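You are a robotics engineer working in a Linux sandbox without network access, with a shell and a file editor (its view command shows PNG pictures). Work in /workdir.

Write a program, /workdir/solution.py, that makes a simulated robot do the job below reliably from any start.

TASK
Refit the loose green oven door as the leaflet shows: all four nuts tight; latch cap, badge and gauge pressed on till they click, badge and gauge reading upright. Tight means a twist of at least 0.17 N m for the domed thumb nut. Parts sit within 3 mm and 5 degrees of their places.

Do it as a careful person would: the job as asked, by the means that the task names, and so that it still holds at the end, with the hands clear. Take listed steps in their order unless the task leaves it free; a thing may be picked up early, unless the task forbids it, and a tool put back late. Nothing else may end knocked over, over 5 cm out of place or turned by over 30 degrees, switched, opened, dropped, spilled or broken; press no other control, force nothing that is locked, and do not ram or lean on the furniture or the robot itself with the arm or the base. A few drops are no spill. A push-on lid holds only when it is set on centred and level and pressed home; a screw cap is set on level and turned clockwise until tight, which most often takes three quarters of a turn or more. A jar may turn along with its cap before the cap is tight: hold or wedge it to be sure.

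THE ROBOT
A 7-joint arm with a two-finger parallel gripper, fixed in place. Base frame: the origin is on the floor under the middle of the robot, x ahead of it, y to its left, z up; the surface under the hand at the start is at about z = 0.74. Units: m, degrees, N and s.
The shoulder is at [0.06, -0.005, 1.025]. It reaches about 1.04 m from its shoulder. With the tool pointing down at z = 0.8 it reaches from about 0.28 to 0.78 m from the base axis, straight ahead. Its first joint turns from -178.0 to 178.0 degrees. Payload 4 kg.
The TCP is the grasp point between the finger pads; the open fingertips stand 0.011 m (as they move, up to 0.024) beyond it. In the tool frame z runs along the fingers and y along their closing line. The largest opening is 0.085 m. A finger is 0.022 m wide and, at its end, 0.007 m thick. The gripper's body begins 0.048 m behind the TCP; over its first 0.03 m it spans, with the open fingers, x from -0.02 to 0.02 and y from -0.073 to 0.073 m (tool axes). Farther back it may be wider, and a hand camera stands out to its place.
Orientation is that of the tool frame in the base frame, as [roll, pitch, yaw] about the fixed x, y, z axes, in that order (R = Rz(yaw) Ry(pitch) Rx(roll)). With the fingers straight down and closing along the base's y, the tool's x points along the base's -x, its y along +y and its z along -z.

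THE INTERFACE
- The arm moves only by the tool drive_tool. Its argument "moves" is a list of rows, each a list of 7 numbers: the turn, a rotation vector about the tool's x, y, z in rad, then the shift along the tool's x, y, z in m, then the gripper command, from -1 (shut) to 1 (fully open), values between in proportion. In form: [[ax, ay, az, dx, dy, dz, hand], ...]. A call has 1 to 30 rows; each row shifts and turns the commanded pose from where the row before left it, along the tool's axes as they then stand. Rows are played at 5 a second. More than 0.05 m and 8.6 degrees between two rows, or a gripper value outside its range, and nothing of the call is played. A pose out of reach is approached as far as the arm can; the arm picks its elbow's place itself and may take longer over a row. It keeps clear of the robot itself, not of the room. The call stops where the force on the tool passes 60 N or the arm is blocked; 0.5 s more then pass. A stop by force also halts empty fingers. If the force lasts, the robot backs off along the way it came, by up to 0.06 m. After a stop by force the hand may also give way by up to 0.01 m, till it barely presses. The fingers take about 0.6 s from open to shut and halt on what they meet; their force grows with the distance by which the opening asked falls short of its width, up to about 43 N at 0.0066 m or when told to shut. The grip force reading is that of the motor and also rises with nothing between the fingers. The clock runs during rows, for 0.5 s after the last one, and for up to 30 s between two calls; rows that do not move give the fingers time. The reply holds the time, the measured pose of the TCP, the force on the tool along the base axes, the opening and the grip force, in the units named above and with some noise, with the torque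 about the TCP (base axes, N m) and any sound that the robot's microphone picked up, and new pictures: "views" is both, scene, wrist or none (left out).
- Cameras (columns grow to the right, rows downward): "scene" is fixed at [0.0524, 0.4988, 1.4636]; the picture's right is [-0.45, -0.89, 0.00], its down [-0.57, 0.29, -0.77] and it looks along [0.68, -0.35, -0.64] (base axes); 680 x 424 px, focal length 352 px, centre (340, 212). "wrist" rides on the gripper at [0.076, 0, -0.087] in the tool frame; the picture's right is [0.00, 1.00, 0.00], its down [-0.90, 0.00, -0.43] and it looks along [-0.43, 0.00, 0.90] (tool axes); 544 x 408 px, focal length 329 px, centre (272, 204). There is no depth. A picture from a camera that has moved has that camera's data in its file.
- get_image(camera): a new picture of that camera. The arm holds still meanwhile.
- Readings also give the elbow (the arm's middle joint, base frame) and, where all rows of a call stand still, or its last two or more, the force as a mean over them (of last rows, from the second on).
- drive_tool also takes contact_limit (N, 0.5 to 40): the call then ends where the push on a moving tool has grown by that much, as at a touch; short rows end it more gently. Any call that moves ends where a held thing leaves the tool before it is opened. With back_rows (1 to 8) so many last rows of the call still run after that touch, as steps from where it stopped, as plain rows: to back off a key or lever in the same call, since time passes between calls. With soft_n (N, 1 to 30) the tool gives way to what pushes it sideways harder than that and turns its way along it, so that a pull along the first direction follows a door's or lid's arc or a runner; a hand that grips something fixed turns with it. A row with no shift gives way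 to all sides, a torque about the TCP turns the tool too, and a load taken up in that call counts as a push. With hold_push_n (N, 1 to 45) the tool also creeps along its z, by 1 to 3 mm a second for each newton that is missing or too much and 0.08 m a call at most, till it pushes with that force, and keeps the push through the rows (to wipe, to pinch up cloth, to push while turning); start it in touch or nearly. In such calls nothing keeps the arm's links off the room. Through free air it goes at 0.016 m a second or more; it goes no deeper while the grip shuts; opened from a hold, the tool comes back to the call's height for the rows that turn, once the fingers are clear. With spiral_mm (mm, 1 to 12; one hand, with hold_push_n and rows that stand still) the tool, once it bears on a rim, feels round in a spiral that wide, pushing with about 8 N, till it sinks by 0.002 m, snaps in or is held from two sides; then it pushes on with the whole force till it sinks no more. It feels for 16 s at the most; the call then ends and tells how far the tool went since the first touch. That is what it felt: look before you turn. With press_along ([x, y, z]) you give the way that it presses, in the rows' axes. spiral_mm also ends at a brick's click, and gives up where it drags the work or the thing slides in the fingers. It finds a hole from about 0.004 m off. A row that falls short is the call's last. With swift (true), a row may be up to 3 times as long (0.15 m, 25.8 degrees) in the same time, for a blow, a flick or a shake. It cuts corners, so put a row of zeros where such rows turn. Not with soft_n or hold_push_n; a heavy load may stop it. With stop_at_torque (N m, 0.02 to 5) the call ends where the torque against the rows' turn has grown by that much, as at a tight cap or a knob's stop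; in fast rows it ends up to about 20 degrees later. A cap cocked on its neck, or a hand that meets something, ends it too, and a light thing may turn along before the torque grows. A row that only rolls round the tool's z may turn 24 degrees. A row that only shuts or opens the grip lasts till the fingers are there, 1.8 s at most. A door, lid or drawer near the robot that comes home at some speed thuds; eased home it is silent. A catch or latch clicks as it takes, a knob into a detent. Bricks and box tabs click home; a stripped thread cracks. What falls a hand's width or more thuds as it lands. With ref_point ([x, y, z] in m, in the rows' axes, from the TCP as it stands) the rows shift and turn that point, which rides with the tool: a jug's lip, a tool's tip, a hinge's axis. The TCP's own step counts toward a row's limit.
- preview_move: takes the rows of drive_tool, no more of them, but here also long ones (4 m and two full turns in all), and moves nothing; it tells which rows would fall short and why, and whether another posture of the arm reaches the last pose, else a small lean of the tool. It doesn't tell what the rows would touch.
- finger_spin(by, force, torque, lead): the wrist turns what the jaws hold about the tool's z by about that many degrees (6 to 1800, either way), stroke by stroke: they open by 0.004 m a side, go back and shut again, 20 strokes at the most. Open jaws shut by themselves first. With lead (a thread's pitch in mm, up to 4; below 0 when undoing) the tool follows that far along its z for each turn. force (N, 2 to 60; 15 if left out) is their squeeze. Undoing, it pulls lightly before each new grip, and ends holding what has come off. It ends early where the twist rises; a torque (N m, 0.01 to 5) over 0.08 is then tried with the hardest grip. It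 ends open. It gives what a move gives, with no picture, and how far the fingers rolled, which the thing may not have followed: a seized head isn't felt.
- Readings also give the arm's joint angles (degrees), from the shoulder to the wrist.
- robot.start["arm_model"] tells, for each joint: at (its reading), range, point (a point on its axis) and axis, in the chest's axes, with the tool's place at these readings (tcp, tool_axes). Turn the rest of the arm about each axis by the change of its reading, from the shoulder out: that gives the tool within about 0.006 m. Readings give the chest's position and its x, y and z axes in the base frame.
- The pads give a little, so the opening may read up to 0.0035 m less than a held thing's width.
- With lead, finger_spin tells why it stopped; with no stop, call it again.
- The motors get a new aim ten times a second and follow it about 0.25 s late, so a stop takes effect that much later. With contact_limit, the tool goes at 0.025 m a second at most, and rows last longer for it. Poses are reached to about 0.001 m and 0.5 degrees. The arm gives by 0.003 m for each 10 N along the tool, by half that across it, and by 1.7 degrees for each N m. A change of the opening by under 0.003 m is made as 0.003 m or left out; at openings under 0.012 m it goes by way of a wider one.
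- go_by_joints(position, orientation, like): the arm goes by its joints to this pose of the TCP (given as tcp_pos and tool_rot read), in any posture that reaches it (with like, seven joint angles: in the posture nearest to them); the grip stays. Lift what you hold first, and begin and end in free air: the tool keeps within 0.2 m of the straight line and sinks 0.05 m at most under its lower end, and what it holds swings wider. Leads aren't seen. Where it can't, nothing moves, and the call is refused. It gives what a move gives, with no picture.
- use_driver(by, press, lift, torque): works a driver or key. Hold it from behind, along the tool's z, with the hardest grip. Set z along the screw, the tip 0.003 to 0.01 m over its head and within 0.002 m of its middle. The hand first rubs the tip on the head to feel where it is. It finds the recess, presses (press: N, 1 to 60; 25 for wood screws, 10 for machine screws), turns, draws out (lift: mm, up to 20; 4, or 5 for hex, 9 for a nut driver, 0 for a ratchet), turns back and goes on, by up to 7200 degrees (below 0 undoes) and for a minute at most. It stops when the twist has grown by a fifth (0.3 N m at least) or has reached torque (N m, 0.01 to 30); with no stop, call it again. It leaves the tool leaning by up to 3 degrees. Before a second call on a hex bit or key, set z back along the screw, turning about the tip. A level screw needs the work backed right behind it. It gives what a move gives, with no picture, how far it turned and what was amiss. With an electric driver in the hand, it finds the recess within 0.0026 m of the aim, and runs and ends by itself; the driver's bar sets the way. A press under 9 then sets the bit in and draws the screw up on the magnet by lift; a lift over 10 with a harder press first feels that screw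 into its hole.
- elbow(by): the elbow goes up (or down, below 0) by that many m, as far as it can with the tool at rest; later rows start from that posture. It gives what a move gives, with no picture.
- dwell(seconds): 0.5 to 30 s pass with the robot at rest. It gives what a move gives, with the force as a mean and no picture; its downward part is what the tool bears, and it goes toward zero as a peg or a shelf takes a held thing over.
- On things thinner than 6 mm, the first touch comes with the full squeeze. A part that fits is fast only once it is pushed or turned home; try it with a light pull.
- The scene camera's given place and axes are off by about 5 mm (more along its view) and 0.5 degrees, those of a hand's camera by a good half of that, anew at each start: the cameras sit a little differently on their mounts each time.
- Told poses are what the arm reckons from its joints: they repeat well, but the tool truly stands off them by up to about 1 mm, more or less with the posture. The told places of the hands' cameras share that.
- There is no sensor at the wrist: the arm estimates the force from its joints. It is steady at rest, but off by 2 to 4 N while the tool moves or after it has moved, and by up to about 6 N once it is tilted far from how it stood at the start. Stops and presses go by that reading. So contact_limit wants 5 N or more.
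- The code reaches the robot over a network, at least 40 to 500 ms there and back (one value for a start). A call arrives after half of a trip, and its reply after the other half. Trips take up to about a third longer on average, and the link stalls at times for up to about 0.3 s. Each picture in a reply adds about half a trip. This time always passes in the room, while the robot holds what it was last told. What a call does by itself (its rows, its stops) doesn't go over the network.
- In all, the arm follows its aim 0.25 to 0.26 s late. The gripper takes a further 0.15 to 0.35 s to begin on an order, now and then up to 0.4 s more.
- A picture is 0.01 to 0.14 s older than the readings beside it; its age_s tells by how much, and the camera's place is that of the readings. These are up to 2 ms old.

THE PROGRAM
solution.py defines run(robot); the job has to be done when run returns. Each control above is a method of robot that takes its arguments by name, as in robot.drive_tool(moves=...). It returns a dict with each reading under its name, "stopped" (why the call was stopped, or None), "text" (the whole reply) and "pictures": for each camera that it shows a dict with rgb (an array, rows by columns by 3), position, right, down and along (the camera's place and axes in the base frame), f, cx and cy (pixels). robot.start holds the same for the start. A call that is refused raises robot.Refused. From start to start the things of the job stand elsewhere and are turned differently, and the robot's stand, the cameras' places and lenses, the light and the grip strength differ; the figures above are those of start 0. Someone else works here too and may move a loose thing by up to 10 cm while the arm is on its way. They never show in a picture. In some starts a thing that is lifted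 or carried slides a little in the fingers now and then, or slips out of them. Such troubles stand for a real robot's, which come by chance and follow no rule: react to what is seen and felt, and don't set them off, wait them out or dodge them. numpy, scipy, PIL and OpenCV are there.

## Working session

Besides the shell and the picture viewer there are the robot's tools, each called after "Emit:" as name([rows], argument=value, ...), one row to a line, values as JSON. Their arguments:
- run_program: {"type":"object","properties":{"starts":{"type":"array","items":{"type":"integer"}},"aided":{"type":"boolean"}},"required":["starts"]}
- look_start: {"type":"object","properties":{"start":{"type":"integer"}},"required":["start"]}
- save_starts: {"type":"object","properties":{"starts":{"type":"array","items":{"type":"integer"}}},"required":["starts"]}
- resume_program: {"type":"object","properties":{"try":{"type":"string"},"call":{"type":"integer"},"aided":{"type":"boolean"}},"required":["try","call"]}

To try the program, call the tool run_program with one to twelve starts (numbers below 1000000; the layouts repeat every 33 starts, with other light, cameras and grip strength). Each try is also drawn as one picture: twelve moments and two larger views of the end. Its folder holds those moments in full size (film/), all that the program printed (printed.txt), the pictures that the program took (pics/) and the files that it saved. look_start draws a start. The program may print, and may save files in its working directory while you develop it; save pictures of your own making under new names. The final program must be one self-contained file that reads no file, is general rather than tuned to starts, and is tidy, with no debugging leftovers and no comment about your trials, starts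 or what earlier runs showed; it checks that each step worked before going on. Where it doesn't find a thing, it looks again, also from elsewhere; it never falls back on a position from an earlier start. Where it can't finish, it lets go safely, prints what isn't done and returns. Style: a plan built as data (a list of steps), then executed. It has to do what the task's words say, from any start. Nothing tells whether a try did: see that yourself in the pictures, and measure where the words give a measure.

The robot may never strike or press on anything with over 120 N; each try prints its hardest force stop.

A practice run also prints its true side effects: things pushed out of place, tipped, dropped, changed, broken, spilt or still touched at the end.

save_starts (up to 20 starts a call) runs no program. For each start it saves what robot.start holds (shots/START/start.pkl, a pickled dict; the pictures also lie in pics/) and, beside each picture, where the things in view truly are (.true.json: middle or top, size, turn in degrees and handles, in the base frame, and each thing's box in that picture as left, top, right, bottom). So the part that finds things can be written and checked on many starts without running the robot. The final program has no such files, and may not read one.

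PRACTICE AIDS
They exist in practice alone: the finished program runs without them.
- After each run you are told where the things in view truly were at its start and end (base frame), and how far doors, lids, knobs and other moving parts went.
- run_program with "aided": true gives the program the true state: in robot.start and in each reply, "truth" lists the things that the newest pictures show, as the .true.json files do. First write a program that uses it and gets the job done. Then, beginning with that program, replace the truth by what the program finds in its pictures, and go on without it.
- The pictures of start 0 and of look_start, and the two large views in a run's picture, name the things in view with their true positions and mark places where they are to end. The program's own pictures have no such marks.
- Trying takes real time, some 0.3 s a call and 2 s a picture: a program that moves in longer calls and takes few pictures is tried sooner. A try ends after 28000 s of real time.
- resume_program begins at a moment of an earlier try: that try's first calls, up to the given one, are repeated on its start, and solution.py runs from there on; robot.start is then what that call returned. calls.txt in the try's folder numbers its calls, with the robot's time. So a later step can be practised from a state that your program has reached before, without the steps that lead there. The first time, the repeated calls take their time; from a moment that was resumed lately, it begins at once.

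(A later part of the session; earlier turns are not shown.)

```bash
cd /workdir/dev; cat src/c_shapes.py; cat mock.py; cat exp4.py; cat wrap.py
```

```text
# ---------------------------------------------------------------- shapes (in mm)

def lattice(xs, ys, zs, spacing):
    axes = [np.linspace(a, b, int(np.ceil((b - a) / spacing)) + 1) for a, b in (xs, ys, zs)]
    return np.stack(np.meshgrid(*axes), -1).reshape(-1, 3)


def circle(r, z, x=0.0, y=0.0, n=32):
    a = np.arange(n) * 2 * np.pi / n
    return np.c_[x + r * np.cos(a), y + r * np.sin(a), np.full(n, z)]


def turned(profile, x=0.0, y=0.0, n=32):
    return np.vstack([circle(r, z, x, y, n) for r, z in profile])


def oblong(x0, x1, width, z, radii, inset=0.0, y=0.0):
    (left, right), h = radii, width / 2
    corners = [(x1 - right, h - right, right), (x0 + left, h - left, left),
               (x0 + left, left - h, left), (x1 - right, right - h, right)]
    return np.array([(cx + max(r - inset, 0.05) * np.cos(a), y + cy + max(r - inset, 0.05) * np.sin(a), z)
                     for k, (cx, cy, r) in enumerate(corners) for a in (k + np.linspace(0, 1, 6)) * np.pi / 2])


def slab(x0, x1, width, z0, z1, radii, fillet, y=0.0):
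    return np.vstack([oblong(x0, x1, width, z, radii, fillet * (1 - np.cos(a)), y)
                      for a in np.linspace(0, np.pi / 2, 4 if fillet > 2 else 2)
                      for z in (z0 + fillet * (1 - np.sin(a)), z1 - fillet * (1 - np.sin(a)))])


def pin(x, y, r, foot, top):
    return turned([(r, foot), (r, top - 1.1), (r - 1.1, top)], x, y, 16)


class Rim:
    """A closed line on a thing; dark where its inside is darker than its outside."""

    def __init__(self, points, weight=1.0, dark=False):
        self.points, self.weight, self.dark = points * MM, weight, dark
        self.skin = self.points[::4]

    def ahead(self, depth):
        """Its corners, cut back to where depth is positive."""
        return self.points if depth.min() > 0 else self.points[:0]

    def line(self, pixels):
        return np.arange(len(pixels))

    def hides(self, eye, points):
        return np.zeros(len(points), bool)


class Lump(Rim):
    """A convex piece of a thing, seen by its outline."""

    def __init__(self, points, weight=1.0, dark=False):
        super().__init__(points, weight, dark)
        self.faces = np.unique(ConvexHull(self.points).equations.round(7), axis=0)
        low, high = self.points.min(0), self.points.max(0)
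        skin = lattice((low[0], high[0]), (low[1], high[1]), (0, 0), 4.5 * MM)
        roof = self.faces[self.faces[:, 2] > 0.05]
        skin[:, 2] = (-(skin @ roof[:, :3].T + roof[:, 3]) / roof[:, 2]).min(1)
        self.skin = np.vstack([skin[(skin @ self.faces[:, :3].T + self.faces[:, 3]).max(1) < 0.5 * MM],
                               self.points[self.points[:, 2] > (low[2] + high[2]) / 2 - MM][::2]])

    def ahead(self, depth):
        front, back = depth > 0, depth <= 0
        t = (depth[front, None] / (depth[front, None] - depth[back][::8]))[..., None]
        cut = self.points[front, None] * (1 - t) + self.points[back][::8] * t
        return np.vstack([self.points[front], cut[::2].reshape(-1, 3)])

    def line(self, pixels):
        return cv2.convexHull(pixels.astype(np.float32), clockwise=True, returnPoints=False)[:, 0]

    def hides(self, eye, points):
        a = self.faces[:, :3] @ eye + self.faces[:, 3] + 0.4 * MM
        b = points @ self.faces[:, :3].T + self.faces[:, 3] + 0.4 * MM
        t = a / (a - b + 1e-12)
        enter = np.where((a > 0) & (b <= 0), t, 0).max(1)
        leave = np.where((a <= 0) & (b > 0), t, 1).min(1)
        return (enter < leave) & ~((a > 0) & (b > 0)).any(1)


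def hidden(shape, T, eye, points):
    eye, points = apply(inv(T), eye), apply(inv(T), points)
    return np.any([piece.hides(eye, points) for piece in shape], axis=0)


def skin(shape, T):
    """Points all over the upper side of a shape."""
    return apply(T, np.vstack([piece.skin for piece in shape]))


def underside(shape, T):
    """The height of a shape's lowest point."""
    return min(apply(T, piece.points)[:, 2].min() for piece in shape)


LEAFLET = [Rim(np.array([(-210, 0, 0), (210, 0, 0)]), 0.3),
           *[Rim(np.array([(u, 0, 0), (u, v, z)])) for u in (-210, 210) for v, z in ((100, 198), (193, 1))]]
DOOR_BOX, DOOR_TOP, DOOR_TONE = np.array([-194.65, 194.65, -134.4, 134.4]), 34.0, -0.8
DOOR = [Lump(slab(-194.65, 194.65, 268.8, 0, DOOR_TOP, (10, 10), 9.9), 0.3, dark=True),
        Lump(slab(-180, -166, 28, DOOR_TOP, 41.3, (0.6, 0.6), 0.5, y=-60)),
        Rim(circle(23.5, 38, 25, 70)), Rim(circle(27, 38, 25, 70)),
        Lump(pin(-95, -60, 3.6, DOOR_TOP, 58)),
        *[Lump(pin(135, v, 3.0, DOOR_TOP, 54)) for v in (75, -75)],
        *[Lump(pin(102, v, 2.9, DOOR_TOP, 42)) for v in (75, -75)],
        *[Lump(pin(u, -85, 2.2, DOOR_TOP, 39.5)) for u in (-10, 60)],
        *[Lump(pin(u, 25, 2.9, DOOR_TOP, 80)) for u in (-172, -72)],
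        *[Lump(pin(-173, v, 2.5, 41.3, 55)) for v in (-49, -71)]]


@dataclass(eq=False)
class Kind:
    name: str
    shape: list
    look: list                  # areas seen from above, the outline first, each with its log brightness on the table
    width: float                # between the fingers
    height: float
    length: float = 0.0         # 0 for a round thing
    level: float = 8.0          # the height at which it has that look
    cue: float = 0.1            # how far to go by colour (the straps) or parallax (the rest) instead
    domed: bool = False         # glossy and without edges: the fingers find its middle better than the camera
    upright: object = None      # the same thing the right way up, if this is a way of lying fallen over

    def __post_init__(self):
        self.upright = self.upright or self

    @property
    def fallen(self):
        return self.upright is not self

    @property
    def turns_matter(self):
        return bool(self.length) or self.name == 'gauge'


def _kinds():
    def bar(length, width, radius):
        return oblong(-length / 2, length / 2, width, 0, (radius, radius))

    knuckle = turned([(11.2, -15), (11.2, 15)], n=24)[:, [0, 2, 1]] + (57.3, 0, 11.3)
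    yield Kind('hinge strap',
               [Lump(slab(-69, 50, 22.4, 0, 11.3, (5.4, 5.4), 0.8)), Lump(knuckle),
                Rim(circle(3.75, 11.3, -52.3), dark=True), Rim(circle(3.75, 11.3, -19.3), dark=True)],
               [(bar(138, 23, 5), -0.8), (oblong(46, 69, 32, 0, (2, 2)), -0.8),
                (circle(3.7, 0, -52.3), -1.3), (circle(3.7, 0, -19.3), -1.3)], 22.4, 22.5, 138, cue=0.5)
    yield Kind('nut', [Lump(turned([(12.3, 0), (12.4, 8.8), (10.6, 12), (6.6, 15.6), (2.6, 18)]))],
               [(circle(12.5, 0), -0.17), (circle(10, 0), -0.07), (circle(7.5, 0), 0.05)], 24.2, 18,
               cue=0.6, domed=True)
    yield Kind('latch bush',
               [Lump(turned([(10.7, 0), (10.7, 8)])), Rim(circle(10.5, 8), 0.5), Rim(circle(4.5, 8), dark=True)],
               [(circle(10.7, 0), -0.15), (circle(4.5, 0), -1.0)], 21.6, 8)
    yield Kind('latch bar',
               [Lump(slab(-65, 64, 13.5, 0, 8, (2.8, 5.2), 0.8)), Rim(circle(4.7, 8, 52.2), dark=True),
                Lump(turned([(4.8, 16), (7.7, 19.6), (7.7, 32), (5.8, 34)], 4.2), 2.0, dark=True)],
               [(bar(129, 13.5, 4), -0.05), (circle(4.7, 0, 52.2), -1.0), (circle(8, 0, 4.2), -0.6)], 13.8, 34, 130)
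    yield Kind('latch cap', [Lump(turned([(10.9, 0), (11, 10.5), (7.2, 13.9), (2, 15)]), dark=True)],
               [(circle(11.3, 0), -1.1)], 22, 15, domed=True)
    yield Kind('pillar',
               [Lump(turned([(9.8, 0), (9.8, 26)])), Rim(circle(9.6, 26), 0.5), Rim(circle(3.3, 26), dark=True)],
               [(circle(14, 0), -0.15), (circle(9.8, 0), 0.15), (circle(3.3, 0), -0.9)], 19.4, 26, level=26)
    yield Kind('handle bar',
               [Lump(slab(-66, 64.5, 19.2, 0, 10.5, (4, 8.3), 1.5)),
                Rim(circle(4.3, 10.5, -51.2), dark=True), Rim(circle(4.3, 10.5, 48.8), dark=True)],
               [(oblong(-66, 64.5, 19.2, 0, (4, 8.3)), 0.1),
                (circle(4.3, 0, -51.2), -0.9), (circle(4.3, 0, 48.8), -0.9)], 19.8, 11, 132)
    yield Kind('gauge', [Lump(turned([(21.7, 0), (22, 17.5)])), Rim(circle(20, 17))],
               [(circle(22, 0), 0.15), (circle(8, 0), 0.08)], 44, 18, level=17)
    yield Kind('badge',
               [Lump(slab(-50, 50, 28, 0, 9.7, (0.6, 0.6), 0.5)),
                Rim(oblong(-46, 46, 19.2, 9.7, (1.5, 1.5)), 0.4), Rim(oblong(-47.3, 47.3, 21.6, 9.7, (2.5, 2.5)), 0.4)],
               [(bar(100, 28, 1), 0.1), (bar(80, 8, 1), -0.15)], 28, 10, 100)
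    yield Kind('hotplate lid', [Lump(turned([(15.5, 0), (15.5, 6), (10, 10), (3, 11)]))],
               [(circle(15.3, 0), 0.05)], 31, 11, cue=0.5)


def fallen(kind, tip, tone, bores=(), cue=0.1):
    """The kind tipped over by these degrees about its axes; bores are holes (x, radius) in its underside."""
    pieces = kind.shape + [Rim(circle(r, 0, x)[::-1], dark=True) for x, r in bores]
    points = [apply(screw(turn=np.radians(tip)), piece.points) / MM for piece in pieces]
    low, high = points[0].min(0), points[0].max(0)
    middle = (low + high) / 2 * (not kind.length, 1, 0) + (0, 0, np.vstack(points)[:, 2].min())
    points = [p - middle for p in points]
    top = np.vstack(points)[:, 2].max()
    look = [(p[ConvexHull(p[:, :2]).vertices], min(tone, -0.6) if piece.dark else tone)
            for p, piece in zip(points, pieces) if isinstance(piece, Lump)]
    look += [(p, tone - 0.8) for p, piece in zip(points, pieces) if piece.dark and p[:, 2].min() > top - 0.1]
    inverted = 180 in tip
    return Kind(kind.name, [type(piece)(p, piece.weight, piece.dark) for p, piece in zip(points, pieces)], look,
                high[1] - low[1], top, kind.length or (0.0 if inverted else high[0] - low[0]),
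                round(top * (1 if inverted else 0.7)), cue, upright=kind)


STRAP, NUT, BUSH, LATCH, CAP, PILLAR, HANDLE, GAUGE, BADGE, LID = _kinds()
STRAP_ON_LEFT, STRAP_ON_RIGHT = (fallen(STRAP, (roll, 0, 0), -0.8, cue=0.5) for roll in (-90, 90))
LATCH_ON_LEFT, LATCH_ON_RIGHT = (fallen(LATCH, (roll, 0, 0), -0.05) for roll in (-90, 90))
HANDLE_ON_EDGE = fallen(HANDLE, (90, 0, 0), 0.1)
BADGE_ON_EDGE = fallen(BADGE, (90, 0, 0), 0.1)
BADGE_INVERTED = fallen(BADGE, (180, 0, 0), 0.1, [(-35, 2.7), (35, 2.7)])
GAUGE_ON_SIDE = fallen(GAUGE, (0, 90, 0), 0.0, cue=0.5)
GAUGE_INVERTED = fallen(GAUGE, (0, 180, 0), 0.0)
PILLAR_ON_SIDE = fallen(PILLAR, (0, 90, 0), -0.2, [(0, 3.3)], 0.35)
PILLAR_ON_SIDE.look.append((oblong(-13, 13, 10, 0, (1, 1)), 0.3))
BUSH_ON_SIDE = fallen(BUSH, (0, 90, 0), -0.15)
NUT_ON_SIDE = fallen(NUT, (0, 90, 0), -0.05, [(0, 3.3)], 0.6)
NUT_INVERTED = fallen(NUT, (0, 180, 0), 0.0, [(0, 3.3)])
CAP_ON_SIDE = fallen(CAP, (0, 90, 0), -1.1, [(0, 4.7)])
CAP_INVERTED = fallen(CAP, (0, 180, 0), -0.9, [(0, 4.7)])
PRINTED = GAUGE, BADGE


# a kinematic stand-in for the robot: runs the program's logic with vision stubbed out by the truth
import sys, random
sys.path.insert(0,'/workdir/dev')
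from alltruth import layouts
src=open('/workdir/solution.py').read(); G={'__name__':'sol'}; exec(compile(src,'solution.py','exec'),G); globals().update({k:v for k,v in G.items() if not k.startswith('__')})
NAMES={'hinge strap':STRAP,'domed thumb nut':NUT,'latch bush':BUSH,'latch bar':LATCH,'latch cap':CAP,'handle pillar':PILLAR,'handle bar':HANDLE,'heat gauge':GAUGE,'name badge':BADGE,'model hotplate lid':LID}
tp=lambda t: pose((*t['centre'][:2],t['foot_top_z'][0]),t['yaw'])
TH=layouts()[int(sys.argv[1])]
class R:
    class Refused(Exception): pass
    def __init__(s): s.T=downward((.45,0,1.05),0); s.w=.085; s.t=0; s.start=s.rep()
    def rep(s,**k):
        pic=dict(rgb=np.zeros((408,544,3),np.uint8),f=329,cx=272,cy=204,position=apply(s.T,CAMERA_AT),right=s.T[:3,1],down=s.T[:3,:3]@(-.903,0,-.43),along=s.T[:3,:3]@CAMERA_AXIS)
        return {'t':s.t,'tcp_pos':s.T[:3,3].tolist(),'tool_rot':Rot.from_matrix(s.T[:3,:3]).as_euler('xyz',degrees=True).tolist(),'force':[0,0,0],'grip_width':s.w,'stopped':None,'joint angles':[0,0,0,0,0,0,winding(s.T)],'pictures':{'wrist':pic} if k.pop('pic',0) else {},'heard':'snap',**k}
    def drive_tool(s,moves,**k):
        assert len(moves)<=30
        for m in moves:
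            assert norm(m[:3])<np.radians(8.6) and norm(m[3:6])<.05,m
            s.T=s.T@screw(m[3:6],m[:3]); s.t+=.2; s.w=(m[6]+1)/2*.085
            assert G['lowest'](s.T,max(s.w-.013,0.01))>TABLE-.012,('low',G['lowest'](s.T,s.w))
        j=G['_JOB'][0]
        if s.w<.001:
            f=sys._getframe(1)
            while f and f.f_code.co_name!='shut_on': f=f.f_back
            s.w=(f.f_locals['grip'] if f else j.grip).hold.width*MM
        return s.rep(pic='views' in k)
    def go_by_joints(s,position,orientation,like): s.T=screw(position,Rot.from_euler('xyz',orientation,degrees=True).as_rotvec()); return s.rep()
    def finger_spin(s,**k): s.w=.032; return s.rep(**{'stopped':'twist','fingers rolled':2150})
def find_door(self):
    self.door=self.bench=[tp(t) for t in TH if t['name']=='loose oven door'][0]
    self.leaflet=([tp(t)@pose((0,-.0965,0)) for t in TH if t['name']=='leaflet']+[self.door@pose((0,.18,0))])[0]
    self.loose=[Part(NAMES[t['name']],tp(t)) for t in TH if t['name'] in NAMES]
Job.find_door=find_door; Job.survey=lambda self:None
_lose=Job.lose
def lose(self,part,place): self.gone=part; _lose(self,part,place)
Job.lose=lose; Job.find=lambda self,*a,**k:self.loose.append(self.gone)
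G['_fit']=lambda shape,T,*a,**k:(T,.5); G['_read']=lambda k,T,v:(T,.8)
run(R())

# ======== sabotage experiment
import random
_NAMES={'hinge strap':STRAP,'domed thumb nut':NUT,'latch bush':BUSH,'latch bar':LATCH,'latch cap':CAP,'handle pillar':PILLAR,'handle bar':HANDLE,'heat gauge':GAUGE,'name badge':BADGE}
_FORM = {v: k for k, v in list(globals().items()) if isinstance(v, Kind)}
_rec, _find, _put = Job.recognise, Job.find, Job.put_down
def _truth(job, part):
    T = [t for t in job.arm.reply.get('truth', []) if _NAMES.get(t['name']) is part.kind.upright]
    t = min(T, key=lambda t: norm(np.array(t['centre'][:2]) - part.pose[:2, 3]), default=None)
    return t and 'true tilt %d z %d off %.1f' % (t['tilt'], t['foot_top_z'][0] * 1000 - 740, norm(np.array(t['centre'][:2]) - part.pose[:2, 3]) * 1000)
def _new_rec(self, part, views, kinds, yaws):
    before, T = part.kind, part.pose; ok = _rec(self, part, views, kinds, yaws)
    _LOG[-1]['rec'] = (_FORM[before], T, _FORM[part.kind], part.pose, len(kinds) > 1 or len(views) > 1, ok, len(views))
    if part.tumbled or ok < 1: _say('   REC', len(views), _FORM[before], '->', _FORM[part.kind], '%.2f' % ok, _truth(self, part))
    return ok
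def _new_find(self, wanted, views, box, strict):
    n = len(self.loose); _find(self, wanted, views, box, strict)
    if self.tumbled or strict: _say('   FIND', strict, [(_FORM[p.kind], round(p.score, 2), p.on_door, _truth(self, p)) for p in self.loose[n:] if strict or p.tumbled])
def _new_put(self):
    part, g = self.held, self.grip; k = part.kind; _put(self)
    _say('   PUT', _FORM[k], '->', _FORM[part.kind], 'grip tilt %.0f' % np.degrees(norm(tilt_and_yaw(g.tool)[0])), 'end tilt %.0f' % np.degrees(norm(tilt_and_yaw(self.arm.at)[0])), 'door' if part.on_door else 'table')
Job.recognise, Job.find, Job.put_down = _new_rec, _new_find, _new_put
def _sabotage(job, step, mode, rng):
    def spots(part, obstacles):
        door = mode == 'door' or rng.random() < 0.15
        P = grid(job.bench, (-170, 170, -110, 110) if door else (-400, 400, -170, 260), 15, DOOR_TOP * door).reshape(-1, 3)
        if not door: P = P[job.over_table(P)]
        ob = obstacles[obstacles[:, 2] > P[0, 2] + 0.003]
        P = P[(cKDTree(ob[:, :2]).query(P[:, :2])[0] > 0.028) & (norm((P - SHOULDER)[:, :2], axis=1) < 0.68)]
        return P[rng.sample(range(len(P)), min(5, len(P)))]
    kind = step.kind
    side = {NUT: NUT_ON_SIDE, CAP: CAP_ON_SIDE, PILLAR: PILLAR_ON_SIDE, BUSH: BUSH_ON_SIDE}.get(kind)
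    stages = [(kind, HOLDS[kind])] if mode == 'door' else [(kind, [Hold(0, HOLDS[kind][0].width, 7 if kind is PILLAR else 1.5, round=True, turn=(0, p, 0), becomes=side) for p in (90, -90)])]
    if mode == 'inv': stages.append((side, [Hold(2, HOLDS[kind][0].width, 2, turn=(0, 88, 0), becomes={NUT: NUT_INVERTED, CAP: CAP_INVERTED}[kind])]))
    part = max([p for p in job.loose if p.kind is kind], key=lambda p: p.score)
    for k, holds in stages:
        keep = HOLDS[k]; HOLDS[k] = holds
        try: grip = job.line_up(part, step)
        finally: HOLDS[k] = keep
        if not grip or not grip.hold.width or not job.grasp(part, grip): return _say('   SAB no grip')
        job.resting_places = spots
        try: job.put_down()
        finally: del job.resting_places
    job.suspect(part); job.lose(part, part.pose[:3, 3] + (rng.uniform(-.03, .03), rng.uniform(-.03, .03), 0))
    _say('   SAB done', mode)
def _run(robot):
    job = Job(robot); job.find_door(); job.survey(); rng = random.Random(int(job.door[0, 3] * 1e5))
    for k, modes in ((0, ['door', 'door', None]), (2, ['side', 'inv']), (4, ['side', None]), (5, [None]), (6, ['side', 'side', 'inv', 'inv', 'door']), (7, ['side'])):
        step = job.step = PLAN[k]; mode = rng.choice(modes)
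        if (k == 2 and PLAN[0] not in job.fitted) or (k in (5, 6, 9) and PLAN[k - 1] not in job.fitted): continue
        _say('==== SAB', k, mode)
        try:
            if mode: _sabotage(job, step, mode, rng)
        except (Trouble, robot.Refused, ValueError) as e:
            _say('   SAB trouble', e)
            try: job.free_hand()
            except Trouble as e: _say('   SAB trouble', e)
        try: job.carry_out(step)
        except Trouble as e: print('FAILED', k, mode, e); job.held = None; job.lost_at = None
    job.withdraw()


# ======== development wrapper
import pickle, time, traceback, sys
_run, _LOG, _JOB = run, [], []
_F = open('log.txt', 'w')
def _say(*a): print(*a, file=_F, flush=True)
def _strip(r):
    r = {k: v for k, v in r.items() if k != 'arm_model'}
    if r.get('pictures'):
        r['pictures'] = {c: {**p, 'rgb': cv2.imencode('.png', p['rgb'])[1]} for c, p in r['pictures'].items()}
    return r
_PLAIN = {'t','tcp_pos','tool_rot','force','ft_torque','grip_width','grip_force','stopped','text','pictures','truth','joint angles','elbow','chest position','chest axes','mean force','arm_model',"joints allow a turn about the tool's z of"}
class _Spy:
    def __init__(self, robot):
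        self.r, self.Refused, self.start = robot, robot.Refused, robot.start
        _LOG.append(dict(name='start', reply=_strip(robot.start)))
    def __getattr__(self, name):
        def call(**kw):
            if name == 'finger_spin' and QUICK and _JOB[0].step is not None and PLAN.index(_JOB[0].step) in QUICK:
                r = dict(self.r.finger_spin(**{**kw, 'by': 300})); r['stopped'] = 'twist (quick)'; r['fingers rolled'] = 2150
            else:
                r = getattr(self.r, name)(**kw)
            j = _JOB[0]; f = sys._getframe(1); stack = []
            while f: stack.append(f.f_code.co_name); f = f.f_back
            stack = [s for s in stack if hasattr(Job, s) and s not in ('look', 'carry_out')]
            _LOG.append(dict(name=name, kw=kw, reply=_strip(r), where=stack[:1], step=j.step and PLAN.index(j.step), door=j.door, mount=j.mount,
                             in_hand=j.in_hand if j.held else None, loose=[(p.kind.name, p.pose) for p in j.loose]))
            if 'tcp_pos' in r:
                p = np.array(r['tcp_pos']) if j.door is None else apply(inv(j.door), r['tcp_pos'])
                _say('  #%d %.0fs %s %s%s uvz %s F %s w %.1f J %s %s %s' % (len(_LOG) - 1, r['t'], stack[:1], name if name != 'drive_tool' else len(kw['moves']),
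                     {k: v for k, v in kw.items() if k not in ('moves', 'position', 'orientation', 'like')} or '', (p * 1000).round(1).tolist(), np.round(r['force']).astype(int).tolist(), r['grip_width'] * 1000,
                     [round(a) for a in r['joint angles']], r['stopped'] or '', {k: v for k, v in r.items() if k not in _PLAIN} or ''))
            return r
        return call
_init, _carry, _fit, _read = Job.__init__, Job.carry_out, fit, read_print
def _new_init(self, robot): _JOB.append(self); self.step = None; _init(self, robot)
def _new_carry(self, step):
    self.step = step; _say('==', PLAN.index(step), step.what, 'real %.0f' % (time.time() - _T0)); _carry(self, step)
def fit(shape, T, views, *a, **k):
    U, m = _fit(shape, T, views, *a, **k); who = sys._getframe(1).f_code.co_name
    if who == '<genexpr>': who = sys._getframe(2).f_code.co_name
    if hasattr(Job, who):
        e = inv(T) @ U
        _LOG[-1].setdefault('fits', []).append((who, T, U, m))
        _say('     fit', who, '%.2f' % m, (e[:3, 3] * 1000).round(1).tolist(), np.degrees(turn_of(e)).round(1).tolist())
    return U, m
def read_print(kind, T, view):
    U, m = _read(kind, T, view); _say('     print %.2f turn %.1f' % (m, heading(inv(T) @ U))); return U, m
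_print = print
def print(*a, **k):
    _print(*a, **k)
    if 'file' not in k: _print('!!', *a, file=_F, flush=True)
Job.__init__, Job.carry_out = _new_init, _new_carry
def run(robot):
    global _T0
    _T0 = time.time()
    try: _run(_Spy(robot))
    except Exception: print(traceback.format_exc()[-900:])
    finally:
        pickle.dump(_LOG, open('log.pkl', 'wb')); _say('real %.0f' % (time.time() - _T0))
```

```bash
cd /workdir/dev; cat src/d_views.py src/e_finding.py; cat build.sh bx.sh ev.sh
```

```text
# ---------------------------------------------------------------- pictures

def finger_tip(opening):
    """How far the fingertips stand beyond the TCP."""
    return np.sqrt((57.1 * MM) ** 2 - (opening / 2 - 5 * MM) ** 2) - 32.8 * MM


def finger_pieces(opening):
    """Convex pieces, in the tool frame, that cover both fingers."""
    y, z = opening / 2 / MM, finger_tip(opening) / MM
    pad = [(12, y - 1, z + 2.5), (12, y + 9, z + 2.5), (12, y - 1, z - 38), (12, y + 9, z - 38)]
    back = [(9, y + 5, z - 3), (9, y + 14, z - 6), (15, y + 30, z - 36), (15, y + 2, z - 42)]
    links = [(20, y + 2, z - 38), (20, y + 32, z - 38), (20, y / 2 + 58, z - 62), (20, y / 2 + 58, -80), (20, 6, -66)]
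    return [np.array([(sx * a, side * b, c) for a, b, c in piece for sx in (1, -1)]) * MM
            for piece in (pad, back, links) for side in (1, -1)]


class View:
    """A picture with its camera's pose."""

    def __init__(self, picture, mount=np.eye(4), tool=None, opening=None):
        self.rgb = cv2.GaussianBlur(picture['rgb'].astype(np.float32), (0, 0), 0.7)
        self.f, self.centre = picture['f'], np.array([picture['cx'], picture['cy']]) - 0.5
        axes = np.transpose([picture['right'], picture['down'], picture['along']])
        self.told = screw(picture['position'], Rot.from_matrix(axes).as_rotvec())
        self.pose, self.tool = self.told @ mount, tool
        self.gx, self.gy = cv2.Scharr(self.rgb, -1, 1, 0) / 32, cv2.Scharr(self.rgb, -1, 0, 1) / 32
        self.free = np.pad(np.ones(np.subtract(self.rgb.shape[:2], 6), np.uint8), 3)
        for piece in finger_pieces(opening) if tool is not None else []:
            cv2.fillConvexPoly(self.free, cv2.convexHull(self.project(apply(tool, piece)).round().astype(np.int32)), 0)

    def project(self, points):
        q = apply(inv(self.pose), points)
        return (self.f * q[..., :2] / np.maximum(q[..., 2:], 5 * MM) + self.centre).astype(np.float32)

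    def sample(self, image, pixels, how=cv2.INTER_LINEAR):
        if pixels.ndim == 3:
            return cv2.remap(image, pixels.astype(np.float32), None, how)
        return self.sample(image, pixels[None], how)[0]

    def sees(self, pixels):
        return self.sample(self.free, pixels, cv2.INTER_NEAREST) > 0

    def edges(self, shape, T, blockers=()):
        """The shape's visible edges: points on it, their pixels and outward normals, weights, darkness."""
        found, camera = [], inv(self.pose) @ T
        for piece in shape:
            corners = piece.ahead(apply(camera, piece.points)[:, 2] - 35 * MM)
            if len(corners) < 2:
                continue
            pixels = self.project(apply(T, corners))
            i = piece.line(pixels)
            j = np.roll(i, -1)
            sides = pixels[j] - pixels[i]
            lengths = norm(sides, axis=1) + 1e-9
            ends = np.r_[0, np.cumsum(lengths)]
            s = np.arange(1.0, min(ends[-1], 12000), 2.0)
            k = np.searchsorted(ends, s, 'right') - 1
            depth, t = apply(camera, corners)[:, 2], (s - ends[k]) / lengths[k]
            t = (t * depth[i[k]] / (t * depth[i[k]] + (1 - t) * depth[j[k]]))[:, None]
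            found.append(np.c_[corners[i[k]] * (1 - t) + corners[j[k]] * t, sides[k][:, ::-1] * (-1, 1) / lengths[k, None],
                               np.full((len(k), 2), (piece.weight, piece.dark))])
        found = np.vstack(found + [np.zeros((0, 7))])
        if len(found):
            found = found[self.sees(self.project(apply(T, found[:, :3])))]
        for other, place in [(shape, T), *blockers]:
            found = found[~hidden(other, place, self.pose[:3, 3], apply(T, found[:, :3]))]
        return found[:, :3], self.project(apply(T, found[:, :3])), found[:, 3:5], found[:, 5], found[:, 6] > 0

    def peaks(self, pixels, normals, dark, reach):
        """Offsets along the normals at which the picture has an edge, and how clear each is."""
        offsets = np.arange(-reach - 0.5, reach + 0.6, 0.5)
        at = pixels[:, None] + offsets[None, :, None] * normals[:, None]
        gx, gy = (self.sample(g, at, cv2.INTER_CUBIC) for g in (self.gx, self.gy))
        nx, ny = normals[:, 0, None, None], normals[:, 1, None, None]
        across, along = gx * nx + gy * ny, ((gy * nx - gx * ny) ** 2).mean(2)[:, 1:-1]
        steep = np.sqrt((across ** 2).mean(2)) * ~(dark[:, None] & (across.sum(2) < 0))
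        before, here, after = steep[:, :-2], steep[:, 1:-1], steep[:, 2:]
        top = (here > before) & (here >= after)
        offsets = offsets[1:-1] + 0.25 * top * (after - before) / np.where(top, 2 * here - before - after, 1)
        clear = top * here / (2 + here / 2 + steep.max(1, keepdims=True) / 2)
        return offsets, clear * (here ** 2 / (here ** 2 + along + 1e-6)) ** 2

    def flow(self, points, normals):
        """How far edges at these points move along their normals as the points shift and turn (mm, mrad)."""
        q = apply(inv(self.pose), points)
        slope = self.f / q[:, 2:] * np.c_[normals, -(normals * q[:, :2]).sum(1) / q[:, 2]]
        return np.c_[slope, np.cross(q, slope)] * MM


def carried_over(T):
    """Turns a small shift and turn in a frame into the same motion in the frame's parent."""
    R, p = T[:3, :3], T[:3, 3]
    return np.block([[R, np.cross(p, R.T).T], [np.zeros((3, 3)), R]])


def settle(terms, stiffness, start, sigma):
    """Robust least squares over edges that each have several candidates; returns the step and the match."""
    x, match = np.zeros(len(stiffness)), 0.0
    for _ in range(12):
        H, b, best, total = np.diag(stiffness), -stiffness * start, 0.0, 40.0
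        for columns, J, offsets, clear, weights in terms:
            liking = clear * np.exp(-(offsets - (J @ x[columns])[:, None]) ** 2 / (2 * sigma ** 2))
            H[np.ix_(columns, columns)] += (J.T * (weights * liking.sum(1))) @ J
            b[columns] += J.T @ (weights * (liking * offsets).sum(1))
            best, total = best + weights @ liking.max(1), total + weights.sum()
        x, match = np.linalg.solve(H, b), best / total
    return x, match


FIXED = 1e7
LYING = np.array([0.02, 0.02, FIXED, FIXED, FIXED, 0.001])
ROUGH, FINE = [(7, 3.5), (5, 2.0), (3, 1.2), (3, 0.8)], [(4, 1.8), (3, 1.1), (3, 0.8)]


def fit(shape, T, views, passes=FINE, stiffness=LYING, blockers=()):
    """Moves the shape onto the edges in the views; returns its pose and how well it matches (0 to 1)."""
    moved, match = np.zeros(6), 0.0
    for reach, sigma in passes:
        terms = []
        for view in views:
            points, pixels, normals, weights, dark = view.edges(shape, T, blockers)
            if len(points):
                J = view.flow(apply(T, points), normals) @ carried_over(inv(view.pose) @ T)
                terms.append((np.arange(6), J, *view.peaks(pixels, normals, dark, reach), weights))
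        step, match = settle(terms, stiffness, moved, sigma)
        T, moved = T @ screw(step[:3] * MM, step[3:] * MM), moved + step
    return T, match


def calibrate(views, door):
    """Fits the door and the hand camera's error on its mount together; returns both, and the match."""
    state = np.zeros(12 + 6 * len(views))
    stiffness = np.r_[LYING, [0.3] * 3, [0.1] * 3, np.tile([40.0] * 3 + [10.0] * 3, len(views))]
    for reach, sigma in [(10, 5), (8, 3.5), (5, 2), (4, 1.3), (3, 0.9), (3, 0.7)]:
        terms = []
        for i, view in enumerate(views):
            points, pixels, normals, weights, dark = view.edges(DOOR, door)
            if len(points):
                flow = view.flow(apply(door, points), normals)
                J = np.c_[flow @ carried_over(inv(view.pose) @ door), -flow, -flow]
                terms.append((np.r_[:12, 12 + 6 * i:18 + 6 * i], J, *view.peaks(pixels, normals, dark, reach), weights))
        step, match = settle(terms, stiffness, state, sigma)
        state += step
        door = door @ screw(step[:3] * MM, step[3:6] * MM)
        for view, own in zip(views, state[12:].reshape(-1, 6) + state[6:12]):
            view.pose = view.told @ screw(own[:3] * MM, own[3:] * MM)
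    return door, screw(state[6:9] * MM, state[9:12] * MM), match


# ---------------------------------------------------------------- finding things

def grid(frame, box, cell, height):
    u, v = np.meshgrid(np.arange(box[0], box[1], cell), np.arange(box[2], box[3], cell))
    return apply(frame, np.dstack([u, v, np.full(u.shape, height)]) * MM)


def within(frame, box, points):
    x, y, _ = np.moveaxis(apply(inv(frame), points), -1, 0) / MM
    return (box[0] < x) & (x < box[1]) & (box[2] < y) & (y < box[3])


def blur(image, sigma):
    return cv2.GaussianBlur(image, (0, 0), sigma)


def greenness(views, points):
    """How much greener than the light things round them the points of a level plane look (0 to 1)."""
    green, seen = np.zeros((2, *points.shape[:2]), np.float32)
    for view in views:
        rgb = blur(view.rgb, 1.0) + 8
        tint, light, pixels = np.log(rgb[..., 1] / rgb[..., 0]), rgb.mean(2), view.project(points)
        tint -= np.median(tint[light >= np.percentile(light, 75)])
        green += view.sample(np.clip((tint - 0.03) / 0.12, 0, 1), pixels) * view.sees(pixels)
        seen += view.sees(pixels)
    return np.where(seen > 0, green / np.maximum(seen, 1), 0.3).astype(np.float32)


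def spot_door(views, centre, reach, cell):
    """The door's rough pose near centre, by its colour, with its long edge facing the robot."""
    points = grid(pose((*centre[:2], TABLE)), (-reach, reach, -reach, reach), cell, DOOR_TOP - 6)
    green = greenness(views, points)
    x, y = np.meshgrid(*[np.arange(-(280 // cell), 280 // cell + 1) * cell] * 2)
    best = -1.0, None
    for yaw in np.arange(0, 180, 1.5):
        c, s = np.cos(np.radians(yaw)), np.sin(np.radians(yaw))
        outside = np.maximum(abs(x * c + y * s) - 195, abs(y * c - x * s) - 135)
        body = np.clip(0.5 - outside / cell, 0, 1)
        border = (1 - body) * (outside < 24)
        match = cv2.filter2D(green, -1, body / body.sum() - 0.6 * border / border.sum())
        if match.max() > best[0]:
            best = match.max(), pose((*points.reshape(-1, 3)[match.argmax(), :2], TABLE), yaw)
    match, door = best
    return door @ pose(yaw=0 if door[:3, 1] @ (door[:3, 3] - SHOULDER) > 0 else 180), match


def spot_leaflet(views, door):
    """The pose of the leaflet that leans behind the door."""
    fits = [fit(LEAFLET, door @ pose((u * MM, 0.165, 0)), views, [(12, 6), (6, 3), (3, 1.2)], LYING / 4)
            for u in range(-100, 101, 20)]
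    return max(fits, key=lambda found: found[1])[0]


def flattened(views, points, fine, coarse, area=True):
    """Each view's local contrast within an area of a level plane, and its weight there."""
    contrast, weights = np.zeros((2, len(views), *points.shape[:2]), np.float32)
    for i, view in enumerate(views):
        pixels, ray = view.project(points), view.pose[:3, 3] - points
        seen = cv2.erode((view.sees(pixels) & area).astype(np.float32), None)
        light = np.log(view.sample(view.rgb, pixels).mean(2) + 10) * seen
        contrast[i] = blur(light, fine) / (blur(seen, fine) + 1e-6) - blur(light, coarse) / (blur(seen, coarse) + 1e-6)
        weights[i] = seen * (ray[..., 2] / norm(ray, axis=2)) ** 3
    return contrast, weights


def relief(views, points, area):
    """Local contrast on a level plane, averaged over the views."""
    contrast, weights = flattened(views, points, 0.4, 12, area)
    return (contrast.clip(-0.3, 0.3) * weights ** 2).sum(0) / ((weights ** 2).sum(0) + 0.02)


def parallax(views, points):
    """How much the views disagree about a level plane: they do where a thing stands on it."""
    contrast, weights = flattened(views, points, 1.3, 5)
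    contrast, total = contrast.clip(-0.2, 0.2), weights.sum(0) + 1e-6
    mean = (contrast * weights).sum(0) / total
    spread = ((contrast - mean) ** 2 * weights).sum(0) / (total - (weights ** 2).sum(0) / total + 1e-3)
    return np.sqrt(blur(spread, 2) / (0.15 * blur(mean ** 2, 2) + 4e-4)).clip(0, 2.5) / 2.5


def likeness(kind, ground):
    """What relief and a cue show of a kind with its shadow on a ground that bright, and the window for them."""
    half = int(max(kind.length, kind.width) / 2) + 18
    light, body = np.zeros((2, 8 * half + 4, 8 * half + 4), np.float32)
    for area, tone in kind.look:
        for image, value in ((light, tone - ground), (body, 1.0)):
            cv2.fillConvexPoly(image, ((area[:, :2] + half) * 4 + 1.5).round().astype(np.int32), value)
    gap = cv2.distanceTransform((body == 0).astype(np.uint8), cv2.DIST_L2, 5) / 4
    light -= 0.33 * np.exp(-gap / 6) * (gap > 0)
    light, gap = (cv2.resize(image, None, fx=0.25, fy=0.25, interpolation=cv2.INTER_AREA) for image in (light, gap))
    light = blur(light, 1.0) - cv2.GaussianBlur(light, (0, 0), 12, borderType=cv2.BORDER_CONSTANT)
    return light.clip(-0.3, 0.3), 0.7 * (1 - gap / 7).clip(0, 1), ((15 - gap) / 4).clip(0, 1)


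def correlation(image, pattern, window):
    window = window / window.sum()
    pattern = pattern - (pattern * window).sum()
    shared, mean, square = (cv2.filter2D(part, -1, kernel, borderType=cv2.BORDER_REPLICATE)
                            for part, kernel in ((image, pattern * window), (image, window), (image ** 2, window)))
    own = (pattern ** 2 * window).sum()
    return shared / np.sqrt(own * (np.maximum(square - mean ** 2, 0) + 0.1 * own))


def candidates(kind, maps, allowed, frame, box, ground):
    """The poses within the box at which the maps (relief and a cue) look most like the kind, and how much."""
    cell, images = 1 + int(kind.length // 50), likeness(kind, ground)
    maps, half = [blur(image, 0.5 * cell)[::cell, ::cell] for image in maps], len(images[0]) // 2
    images, scores = [blur(image, 0.5 * cell) for image in images], []
    yaws = np.arange(0, 360, 15 / cell) if kind.length else [0.0]
    for yaw in yaws:
        back = pose((half, half, 0), -yaw) @ np.diag([cell, cell, 1, 1]) @ pose((-(half // cell), -(half // cell), 0))
        light, body, window = (cv2.warpAffine(image, back[:2, [0, 1, 3]], (2 * (half // cell) + 1,) * 2,
                                              flags=cv2.INTER_LINEAR | cv2.WARP_INVERSE_MAP) for image in images)
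        share = 0.6 * (kind.upright is not STRAP) if ground else kind.cue
        scores.append((1 - share) * correlation(maps[0], light, window).clip(0.25, 1)
                      + share * correlation(maps[1], body, window))
    best, turn, found = np.where(allowed[::cell, ::cell], np.max(scores, 0), -1.0), np.argmax(scores, 0), []
    while len(found) < (5 if kind.length else 10) and best.max() > 0.2:
        row, column = np.unravel_index(best.argmax(), best.shape)
        where = np.array([box[0] + column * cell, box[2] + row * cell, 0]) * MM
        found.append((frame @ pose(where, yaws[turn[row, column]]), float(best.max())))
        cv2.circle(best, (int(column), int(row)), int(max(14, kind.length / 4) / cell), -1.0, -1)
    return found


def ink(kind):
    """The print on the gauge or the badge, at four cells a mm."""
    image = np.zeros((161, 161) if kind is GAUGE else (65, 353), np.uint8)

    def cell(x, y):
        return round(4 * x) + image.shape[1] // 2, round(4 * y) + image.shape[0] // 2

    def write(text, edges, bottom, top):
        for letter, left, right in zip(text, edges, edges[1:]):
            glyph = cv2.putText(np.zeros((90, 90), np.uint8), letter, (12, 70), cv2.FONT_HERSHEY_TRIPLEX, 2, 255, 6)
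            x, y, w, h = cv2.boundingRect(glyph)
            (x0, y0), (x1, y1) = cell(left + 0.3, bottom), cell(right - 0.3, top)
            image[y0:y1, x0:x1] = cv2.resize(glyph[y:y + h, x:x + w][::-1], (x1 - x0, y1 - y0),
                                             interpolation=cv2.INTER_AREA)

    if kind is BADGE:
        write('CAPSTOWELL', (-40.3, -32.3, -23.7, -16.5, -10.2, -2.5, 5.8, 17, 24.8, 32.6, 40.3), -4, 4)
    else:
        write('OVEN', (-8, -3.8, -0.1, 3.3, 7.3), -13.3, -9.5)
        for i, angle in enumerate(np.radians(np.arange(202.5, -23, -22.5))):
            way = np.array([np.cos(angle), np.sin(angle)])
            cv2.line(image, cell(*way * (15 if i % 2 else 12.7)), cell(*way * 18), 200, 2, cv2.LINE_AA)
        cv2.line(image, cell(0, -2.2), cell(-17, -6.7), 255, 3, cv2.LINE_AA)
        cv2.circle(image, cell(0, -2.2), 9, 255, -1, cv2.LINE_AA)
        cv2.fillConvexPoly(image, np.array([cell(-3.2, 7.2), cell(3, 7.2), cell(0, 11.5)]), 220, cv2.LINE_AA)
    return image.astype(np.float32) / 255


def read_print(kind, T, view):
    """Turns the gauge's or the badge's pose so that its print is upright; also tells how well that shows."""
    pattern = ink(kind)
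    pattern = blur(pattern, 8) - blur(pattern, 2)
    (rows, columns), level = np.array(pattern.shape) // 2, 17 if kind is GAUGE else 9.7
    y, x = np.mgrid[-rows:rows + 1, -columns:columns + 1]
    face = np.hypot(x, y) < 75 if kind is GAUGE else abs(y) < 26
    box = np.array([-columns - 6, columns + 6.5, -rows - 6, rows + 6.5]) / 4
    light = np.log(view.rgb[..., 1] + 10)

    def match(yaw):
        pixels = view.project(grid(T @ pose(yaw=yaw), box, 0.25, level))
        flat = view.sample(light, pixels)
        flat = (flat - blur(flat, 8)) * view.sees(pixels)
        shared, square = (cv2.matchTemplate(a, b.astype(np.float32), cv2.TM_CCORR)
                          for a, b in ((flat, pattern * face), (flat ** 2, face)))
        return float((shared / np.sqrt((square.clip(0) + 1e-3) * (pattern[face] ** 2).sum())).max())

    yaw = max(range(0, 360, 4 if kind is GAUGE else 180), key=match)
    if kind is GAUGE:
        yaw = max(yaw + np.arange(-3, 3.1, 0.5), key=match)
    return T @ pose(yaw=yaw), match(yaw)


@dataclass(eq=False)
class Part:
    kind: Kind
    pose: np.ndarray
    score: float = 0.0
    tumbled: bool = False       # it may lie otherwise than its kind says

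    @property
    def on_door(self):
        return self.pose[2, 3] > TABLE + 10 * MM

    def spine(self):
        half = max(self.kind.length - self.kind.width, 0) / 2 * MM
        return apply(self.pose, np.linspace((-half, 0, 0), (half, 0, 0), 15))

    def overlaps(self, other):
        gaps = norm((self.spine()[:, None] - other.spine())[..., :2], axis=2)
        return gaps.min() < (self.kind.width + other.kind.width) * 0.4 * MM


def outline(kind, T):
    """The kind's shape as it shows at that pose: nothing is darker than the door."""
    if T[2, 3] < TABLE + 10 * MM:
        return kind.shape
    return [Lump(piece.points / MM, piece.weight) if isinstance(piece, Lump) and piece.dark else piece
            for piece in kind.shape]


def hollowness(shape, T, views):
    """How much darker than its rim the clearest of a shape's holes looks."""
    contrasts = [0.0]
    for view, piece in itertools.product(views, shape):
        rim = apply(T, piece.points)
        if piece.dark and not isinstance(piece, Lump) and not hidden(shape, T, view.pose[:3, 3], rim).any():
            inner, outer = (view.sample(view.rgb, view.project(rim * size + rim.mean(0) * (1 - size))).mean(1) + 8
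                            for size in (0.5, 1.6))
            contrasts.append(np.percentile(np.log(outer / inner), 25))
    return max(contrasts)


def sightings(kinds, views, frame, box, allowed, blockers):
    """Parts of these kinds that may lie within the box on the frame's level, the table's or the door's."""
    on_door, floor, found = frame[2, 3] > TABLE + 10 * MM, grid(frame, box, 1.0, 0), []
    area = within(frame, DOOR_BOX - (-8, 8, -8, 8), floor) | (not on_door)
    reliefs = {level: relief(views, grid(frame, box, 1.0, level), area) for level in {kind.level for kind in kinds}}
    standing, green = parallax(views, floor), greenness(views, grid(frame, box, 1.0, 8))
    for kind in kinds:
        cue = 1 - green if on_door else green if kind.upright is STRAP else standing
        for T, likely in candidates(kind, (reliefs[kind.level], cue), allowed, frame, box, DOOR_TONE * on_door):
            near = [view for view in views if view.sees(view.project(T[None, :3, 3]))[0]]
            fitted, match = max((fit(outline(kind, T), T @ pose(yaw=yaw), near, ROUGH, blockers=blockers)
                                 for yaw in ((0, 180) if kind.length else (0,))), key=lambda one: one[1])
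            found.append(Part(kind, T if kind is NUT else fitted, likely + match))
    return found


#!/bin/bash
# usage: build.sh final | build.sh dev "QUICK list"
cd /workdir/dev
cat src/*.py > ../solution.py
if [ "$1" = dev ]; then echo "QUICK = $2" >> ../solution.py; cat wrap.py >> ../solution.py; fi
python -c "import ast;ast.parse(open('/workdir/solution.py').read())" && wc -l ../solution.py
#!/bin/bash
cd /workdir/dev; ./build.sh dev "[2,3,10,11]"; cat $1 >> ../solution.py; echo "$2" >> ../solution.py
#!/bin/bash
# compact event list of a sabotage run
grep -E "SAB|FIND|REC|PUT|!!" /workdir/runs/$1/log.txt | sed -e "s/true tilt /t/g; s/ off / o/g; s/ z / z/g; s/_ON_SIDE/s/g; s/_INVERTED/i/g; s/PILLAR/PIL/g; s/grip tilt /g/; s/end tilt /e/; s/==== SAB/\n#/; s/ -> />/; s/FIND True/F/; s/FIND False/SURV/; s/[]['(),]//g; s/^ *//; s/SAB done.*/*/" | cut -c1-90 | tr '\n' '|' | sed 's/||/\n/g'; echo
```

```bash
cd /workdir/runs; grep -n -B6 -A4 "pop" 013_start117/log.txt | cut -c1-220; echo; grep -l "'pop'" */log.txt; echo; grep -h "snap" 025_*/log.txt | cut -c1-200 | sed -e 's/J \[[^]]*\]//' | head -40
```

```text
228-     fit check_grip 0.33 [-1.2, -0.0, 0.0] [0.0, -0.0, 0.0]
229-     fit sight_door 0.40 [0.1, 0.1, -0.0] [-0.0, -0.0, 0.0]
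230-  #134 343s ['set_on'] 2 uvz [-94.9, -59.2, 88.3] F [1, 0, -1] w 21.6 J [48, 38, -5, 97, 5, 46, -4]  
231-  #135 345s ['set_on'] 6{'contact_limit': 6} uvz [-94.7, -59.3, 74.8] F [1, -1, 3] w 21.6 J [48, 39, -6, 99, 5, 43, -4]  
232-  #136 347s ['press_home'] 5{'hold_push_n': 14} uvz [-94.7, -59.3, 74.6] F [-1, -3, 14] w 21.6 J [48, 39, -6, 99, 5, 43, -4]  
233-  #137 348s ['press_home'] 5{'hold_push_n': 22} uvz [-94.7, -59.4, 74.1] F [-4, -5, 22] w 21.6 J [48, 39, -6, 99, 5, 42, -4]  {'heard': 'snap'}
234:  #138 350s ['ease_off'] 6 uvz [-94.7, -59.2, 74.5] F [-2, -4, 10] w 21.6 J [48, 39, -6, 99, 5, 43, -4]  {'heard': 'pop'}
235-  #139 352s ['let_go'] 1 uvz [-94.6, -59.4, 74.6] F [0, -1, -2] w 34.3 J [48, 39, -6, 98, 5, 43, -4]  
236-  #140 353s ['let_go'] 3 uvz [-94.6, -59.8, 108.0] F [1, 2, -3] w 34.3 J [48, 35, -6, 97, 5, 48, -4]  
237-  #141 354s ['let_go'] 1 uvz [-94.8, -58.7, 115.1] F [1, 0, -4] w 34.3 J [48, 35, -6, 96, 4, 49, -4]  
238-  #142 355s ['inspect'] 2{'views': 'wrist'} uvz [-95.3, -58.4, 154.9] F [0, 1, -1] w 85.3 J [47, 32, -7, 93, 4, 55, -4]  

013_start117/log.txt

  #119 631s ['press_home'] 5{'hold_push_n': 22} uvz [-94.6, -59.6, 77.4] F [-5, -2, 22] w 22.0   {'heard': 'snap'}
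  #212 1163s ['press_home'] 6{'hold_push_n': 30} uvz [24.2, 70.3, 75.7] F [-11, 2, 30] w 0.0   {'heard': 'snap'}
  #247 1244s ['press_home'] 5{'hold_push_n': 22} uvz [27.3, -84.1, 59.8] F [-6, 0, 23] w 28.1   {'heard': 'snap'}
  #115 640s ['press_home'] 5{'hold_push_n': 14} uvz [-95.2, -59.8, 76.5] F [-5, -5, 12] w 21.8   {'heard': 'snap'}
  #232 1262s ['press_home'] 6{'hold_push_n': 30} uvz [24.3, 70.7, 75.4] F [-10, -8, 29] w 0.0   {'heard': 'snap'}
  #259 1324s ['press_home'] 5{'hold_push_n': 30} uvz [24.0, -85.0, 59.7] F [-10, -6, 29] w 28.1   {'heard': 'snap'}
  #124 631s ['press_home'] 5{'hold_push_n': 22} uvz [-94.5, -59.7, 77.5] F [-4, -1, 20] w 21.6   {'heard': 'snap'}
  #306 1426s ['press_home'] 6{'hold_push_n': 38} uvz [25.3, 70.4, 76.0] F [-10, 2, 39] w 0.0   {'heard': 'snap'}
  #322 1462s ['press_home'] 5{'hold_push_n': 30} uvz [19.4, -85.1, 60.5] F [-6, 1, 31] w 27.9   {'heard': 'snap'}
  #117 610s ['press_home'] 5{'hold_push_n': 22} uvz [-95.4, -60.4, 76.8] F [-3, -7, 21] w 22.0   {'heard': 'snap'}
  #336 1520s ['press_home'] 5{'hold_push_n': 22} uvz [25.7, 70.0, 63.1] F [-8, -6, 21] w 43.6   {'heard': 'snap'}
  #140 677s ['press_home'] 5{'hold_push_n': 30} uvz [-94.6, -59.8, 78.0] F [-3, -1, 28] w 21.8   {'heard': 'snap'}
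  #242 1249s ['press_home'] 5{'hold_push_n': 22} uvz [25.2, 70.3, 63.5] F [-8, 0, 22] w 44.1   {'heard': 'snap'}
  #267 1297s ['press_home'] 6{'hold_push_n': 38} uvz [25.3, -84.7, 67.1] F [-5, 1, 38] w 0.0   {'heard': 'snap'}
  #129 635s ['press_home'] 5{'hold_push_n': 22} uvz [-95.5, -59.5, 77.2] F [-4, -6, 21] w 22.0   {'heard': 'snap'}
  #239 1213s ['press_home'] 6{'hold_push_n': 38} uvz [25.2, 69.5, 75.6] F [-11, -13, 38] w 0.0   {'heard': 'snap'}
  #274 1275s ['press_home'] 6{'hold_push_n': 38} uvz [24.2, -85.9, 67.2] F [-7, -8, 38] w 0.0   {'heard': 'snap'}
  #145 646s ['press_home'] 6{'hold_push_n': 30} uvz [-94.8, -58.7, 89.0] F [-5, 2, 30] w 0.0   {'heard': 'snap'}
  #249 1203s ['press_home'] 5{'hold_push_n': 22} uvz [25.0, 70.3, 63.5] F [-6, 1, 22] w 44.0   {'heard': 'snap'}
  #267 1244s ['press_home'] 5{'hold_push_n': 30} uvz [27.5, -84.4, 59.7] F [-5, -1, 29] w 28.0   {'heard': 'snap'}
  #122 665s ['press_home'] 5{'hold_push_n': 30} uvz [-94.5, -60.2, 77.4] F [-2, -9, 30] w 21.6   {'heard': 'snap'}
  #239 1307s ['press_home'] 6{'hold_push_n': 38} uvz [24.8, 69.4, 76.5] F [-9, -10, 37] w 0.0   {'heard': 'snap'}
  #333 1608s ['press_home'] 5{'hold_push_n': 30} uvz [24.8, -85.0, 59.2] F [-4, -5, 29] w 28.0   {'heard': 'snap'}
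  #166 728s ['press_home'] 5{'hold_push_n': 22} uvz [-94.8, -59.2, 76.2] F [-5, -6, 20] w 22.1   {'heard': 'snap'}
  #249 1250s ['press_home'] 5{'hold_push_n': 22} uvz [26.0, 69.9, 62.8] F [-6, -5, 21] w 43.7   {'heard': 'snap'}
  #343 1503s ['press_home'] 6{'hold_push_n': 38} uvz [24.6, -84.7, 66.7] F [-10, -8, 38] w 0.0   {'heard': 'snap'}
  #180 762s ['press_home'] 5{'hold_push_n': 30} uvz [-95.2, -59.5, 76.8] F [-6, -2, 30] w 21.7   {'heard': 'snap'}
  #273 1287s ['press_home'] 6{'hold_push_n': 38} uvz [25.2, 70.8, 76.1] F [-10, -2, 38] w 0.0   {'heard': 'snap'}
  #299 1342s ['press_home'] 5{'hold_push_n': 30} uvz [27.0, -84.8, 59.7] F [-4, 0, 28] w 27.9   {'heard': 'snap'}
  #136 651s ['press_home'] 5{'hold_push_n': 14} uvz [-94.2, -60.8, 77.4] F [-2, -5, 14] w 22.1   {'heard': 'snap'}
  #238 1202s ['press_home'] 5{'hold_push_n': 22} uvz [26.0, 69.3, 62.9] F [-6, -2, 20] w 43.9   {'heard': 'snap'}
  #252 1230s ['press_home'] 5{'hold_push_n': 14} uvz [25.0, -85.2, 60.7] F [-2, -2, 15] w 28.1   {'heard': 'snap'}
  #147 714s ['press_home'] 5{'hold_push_n': 22} uvz [-95.6, -59.2, 76.9] F [-2, -7, 22] w 21.9   {'heard': 'snap'}
  #247 1322s ['press_home'] 5{'hold_push_n': 30} uvz [24.8, 70.8, 63.5] F [-5, -11, 28] w 43.5   {'heard': 'snap'}
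  #275 1392s ['press_home'] 5{'hold_push_n': 30} uvz [25.9, -84.3, 59.0] F [-3, -8, 29] w 27.9   {'heard': 'snap'}
```

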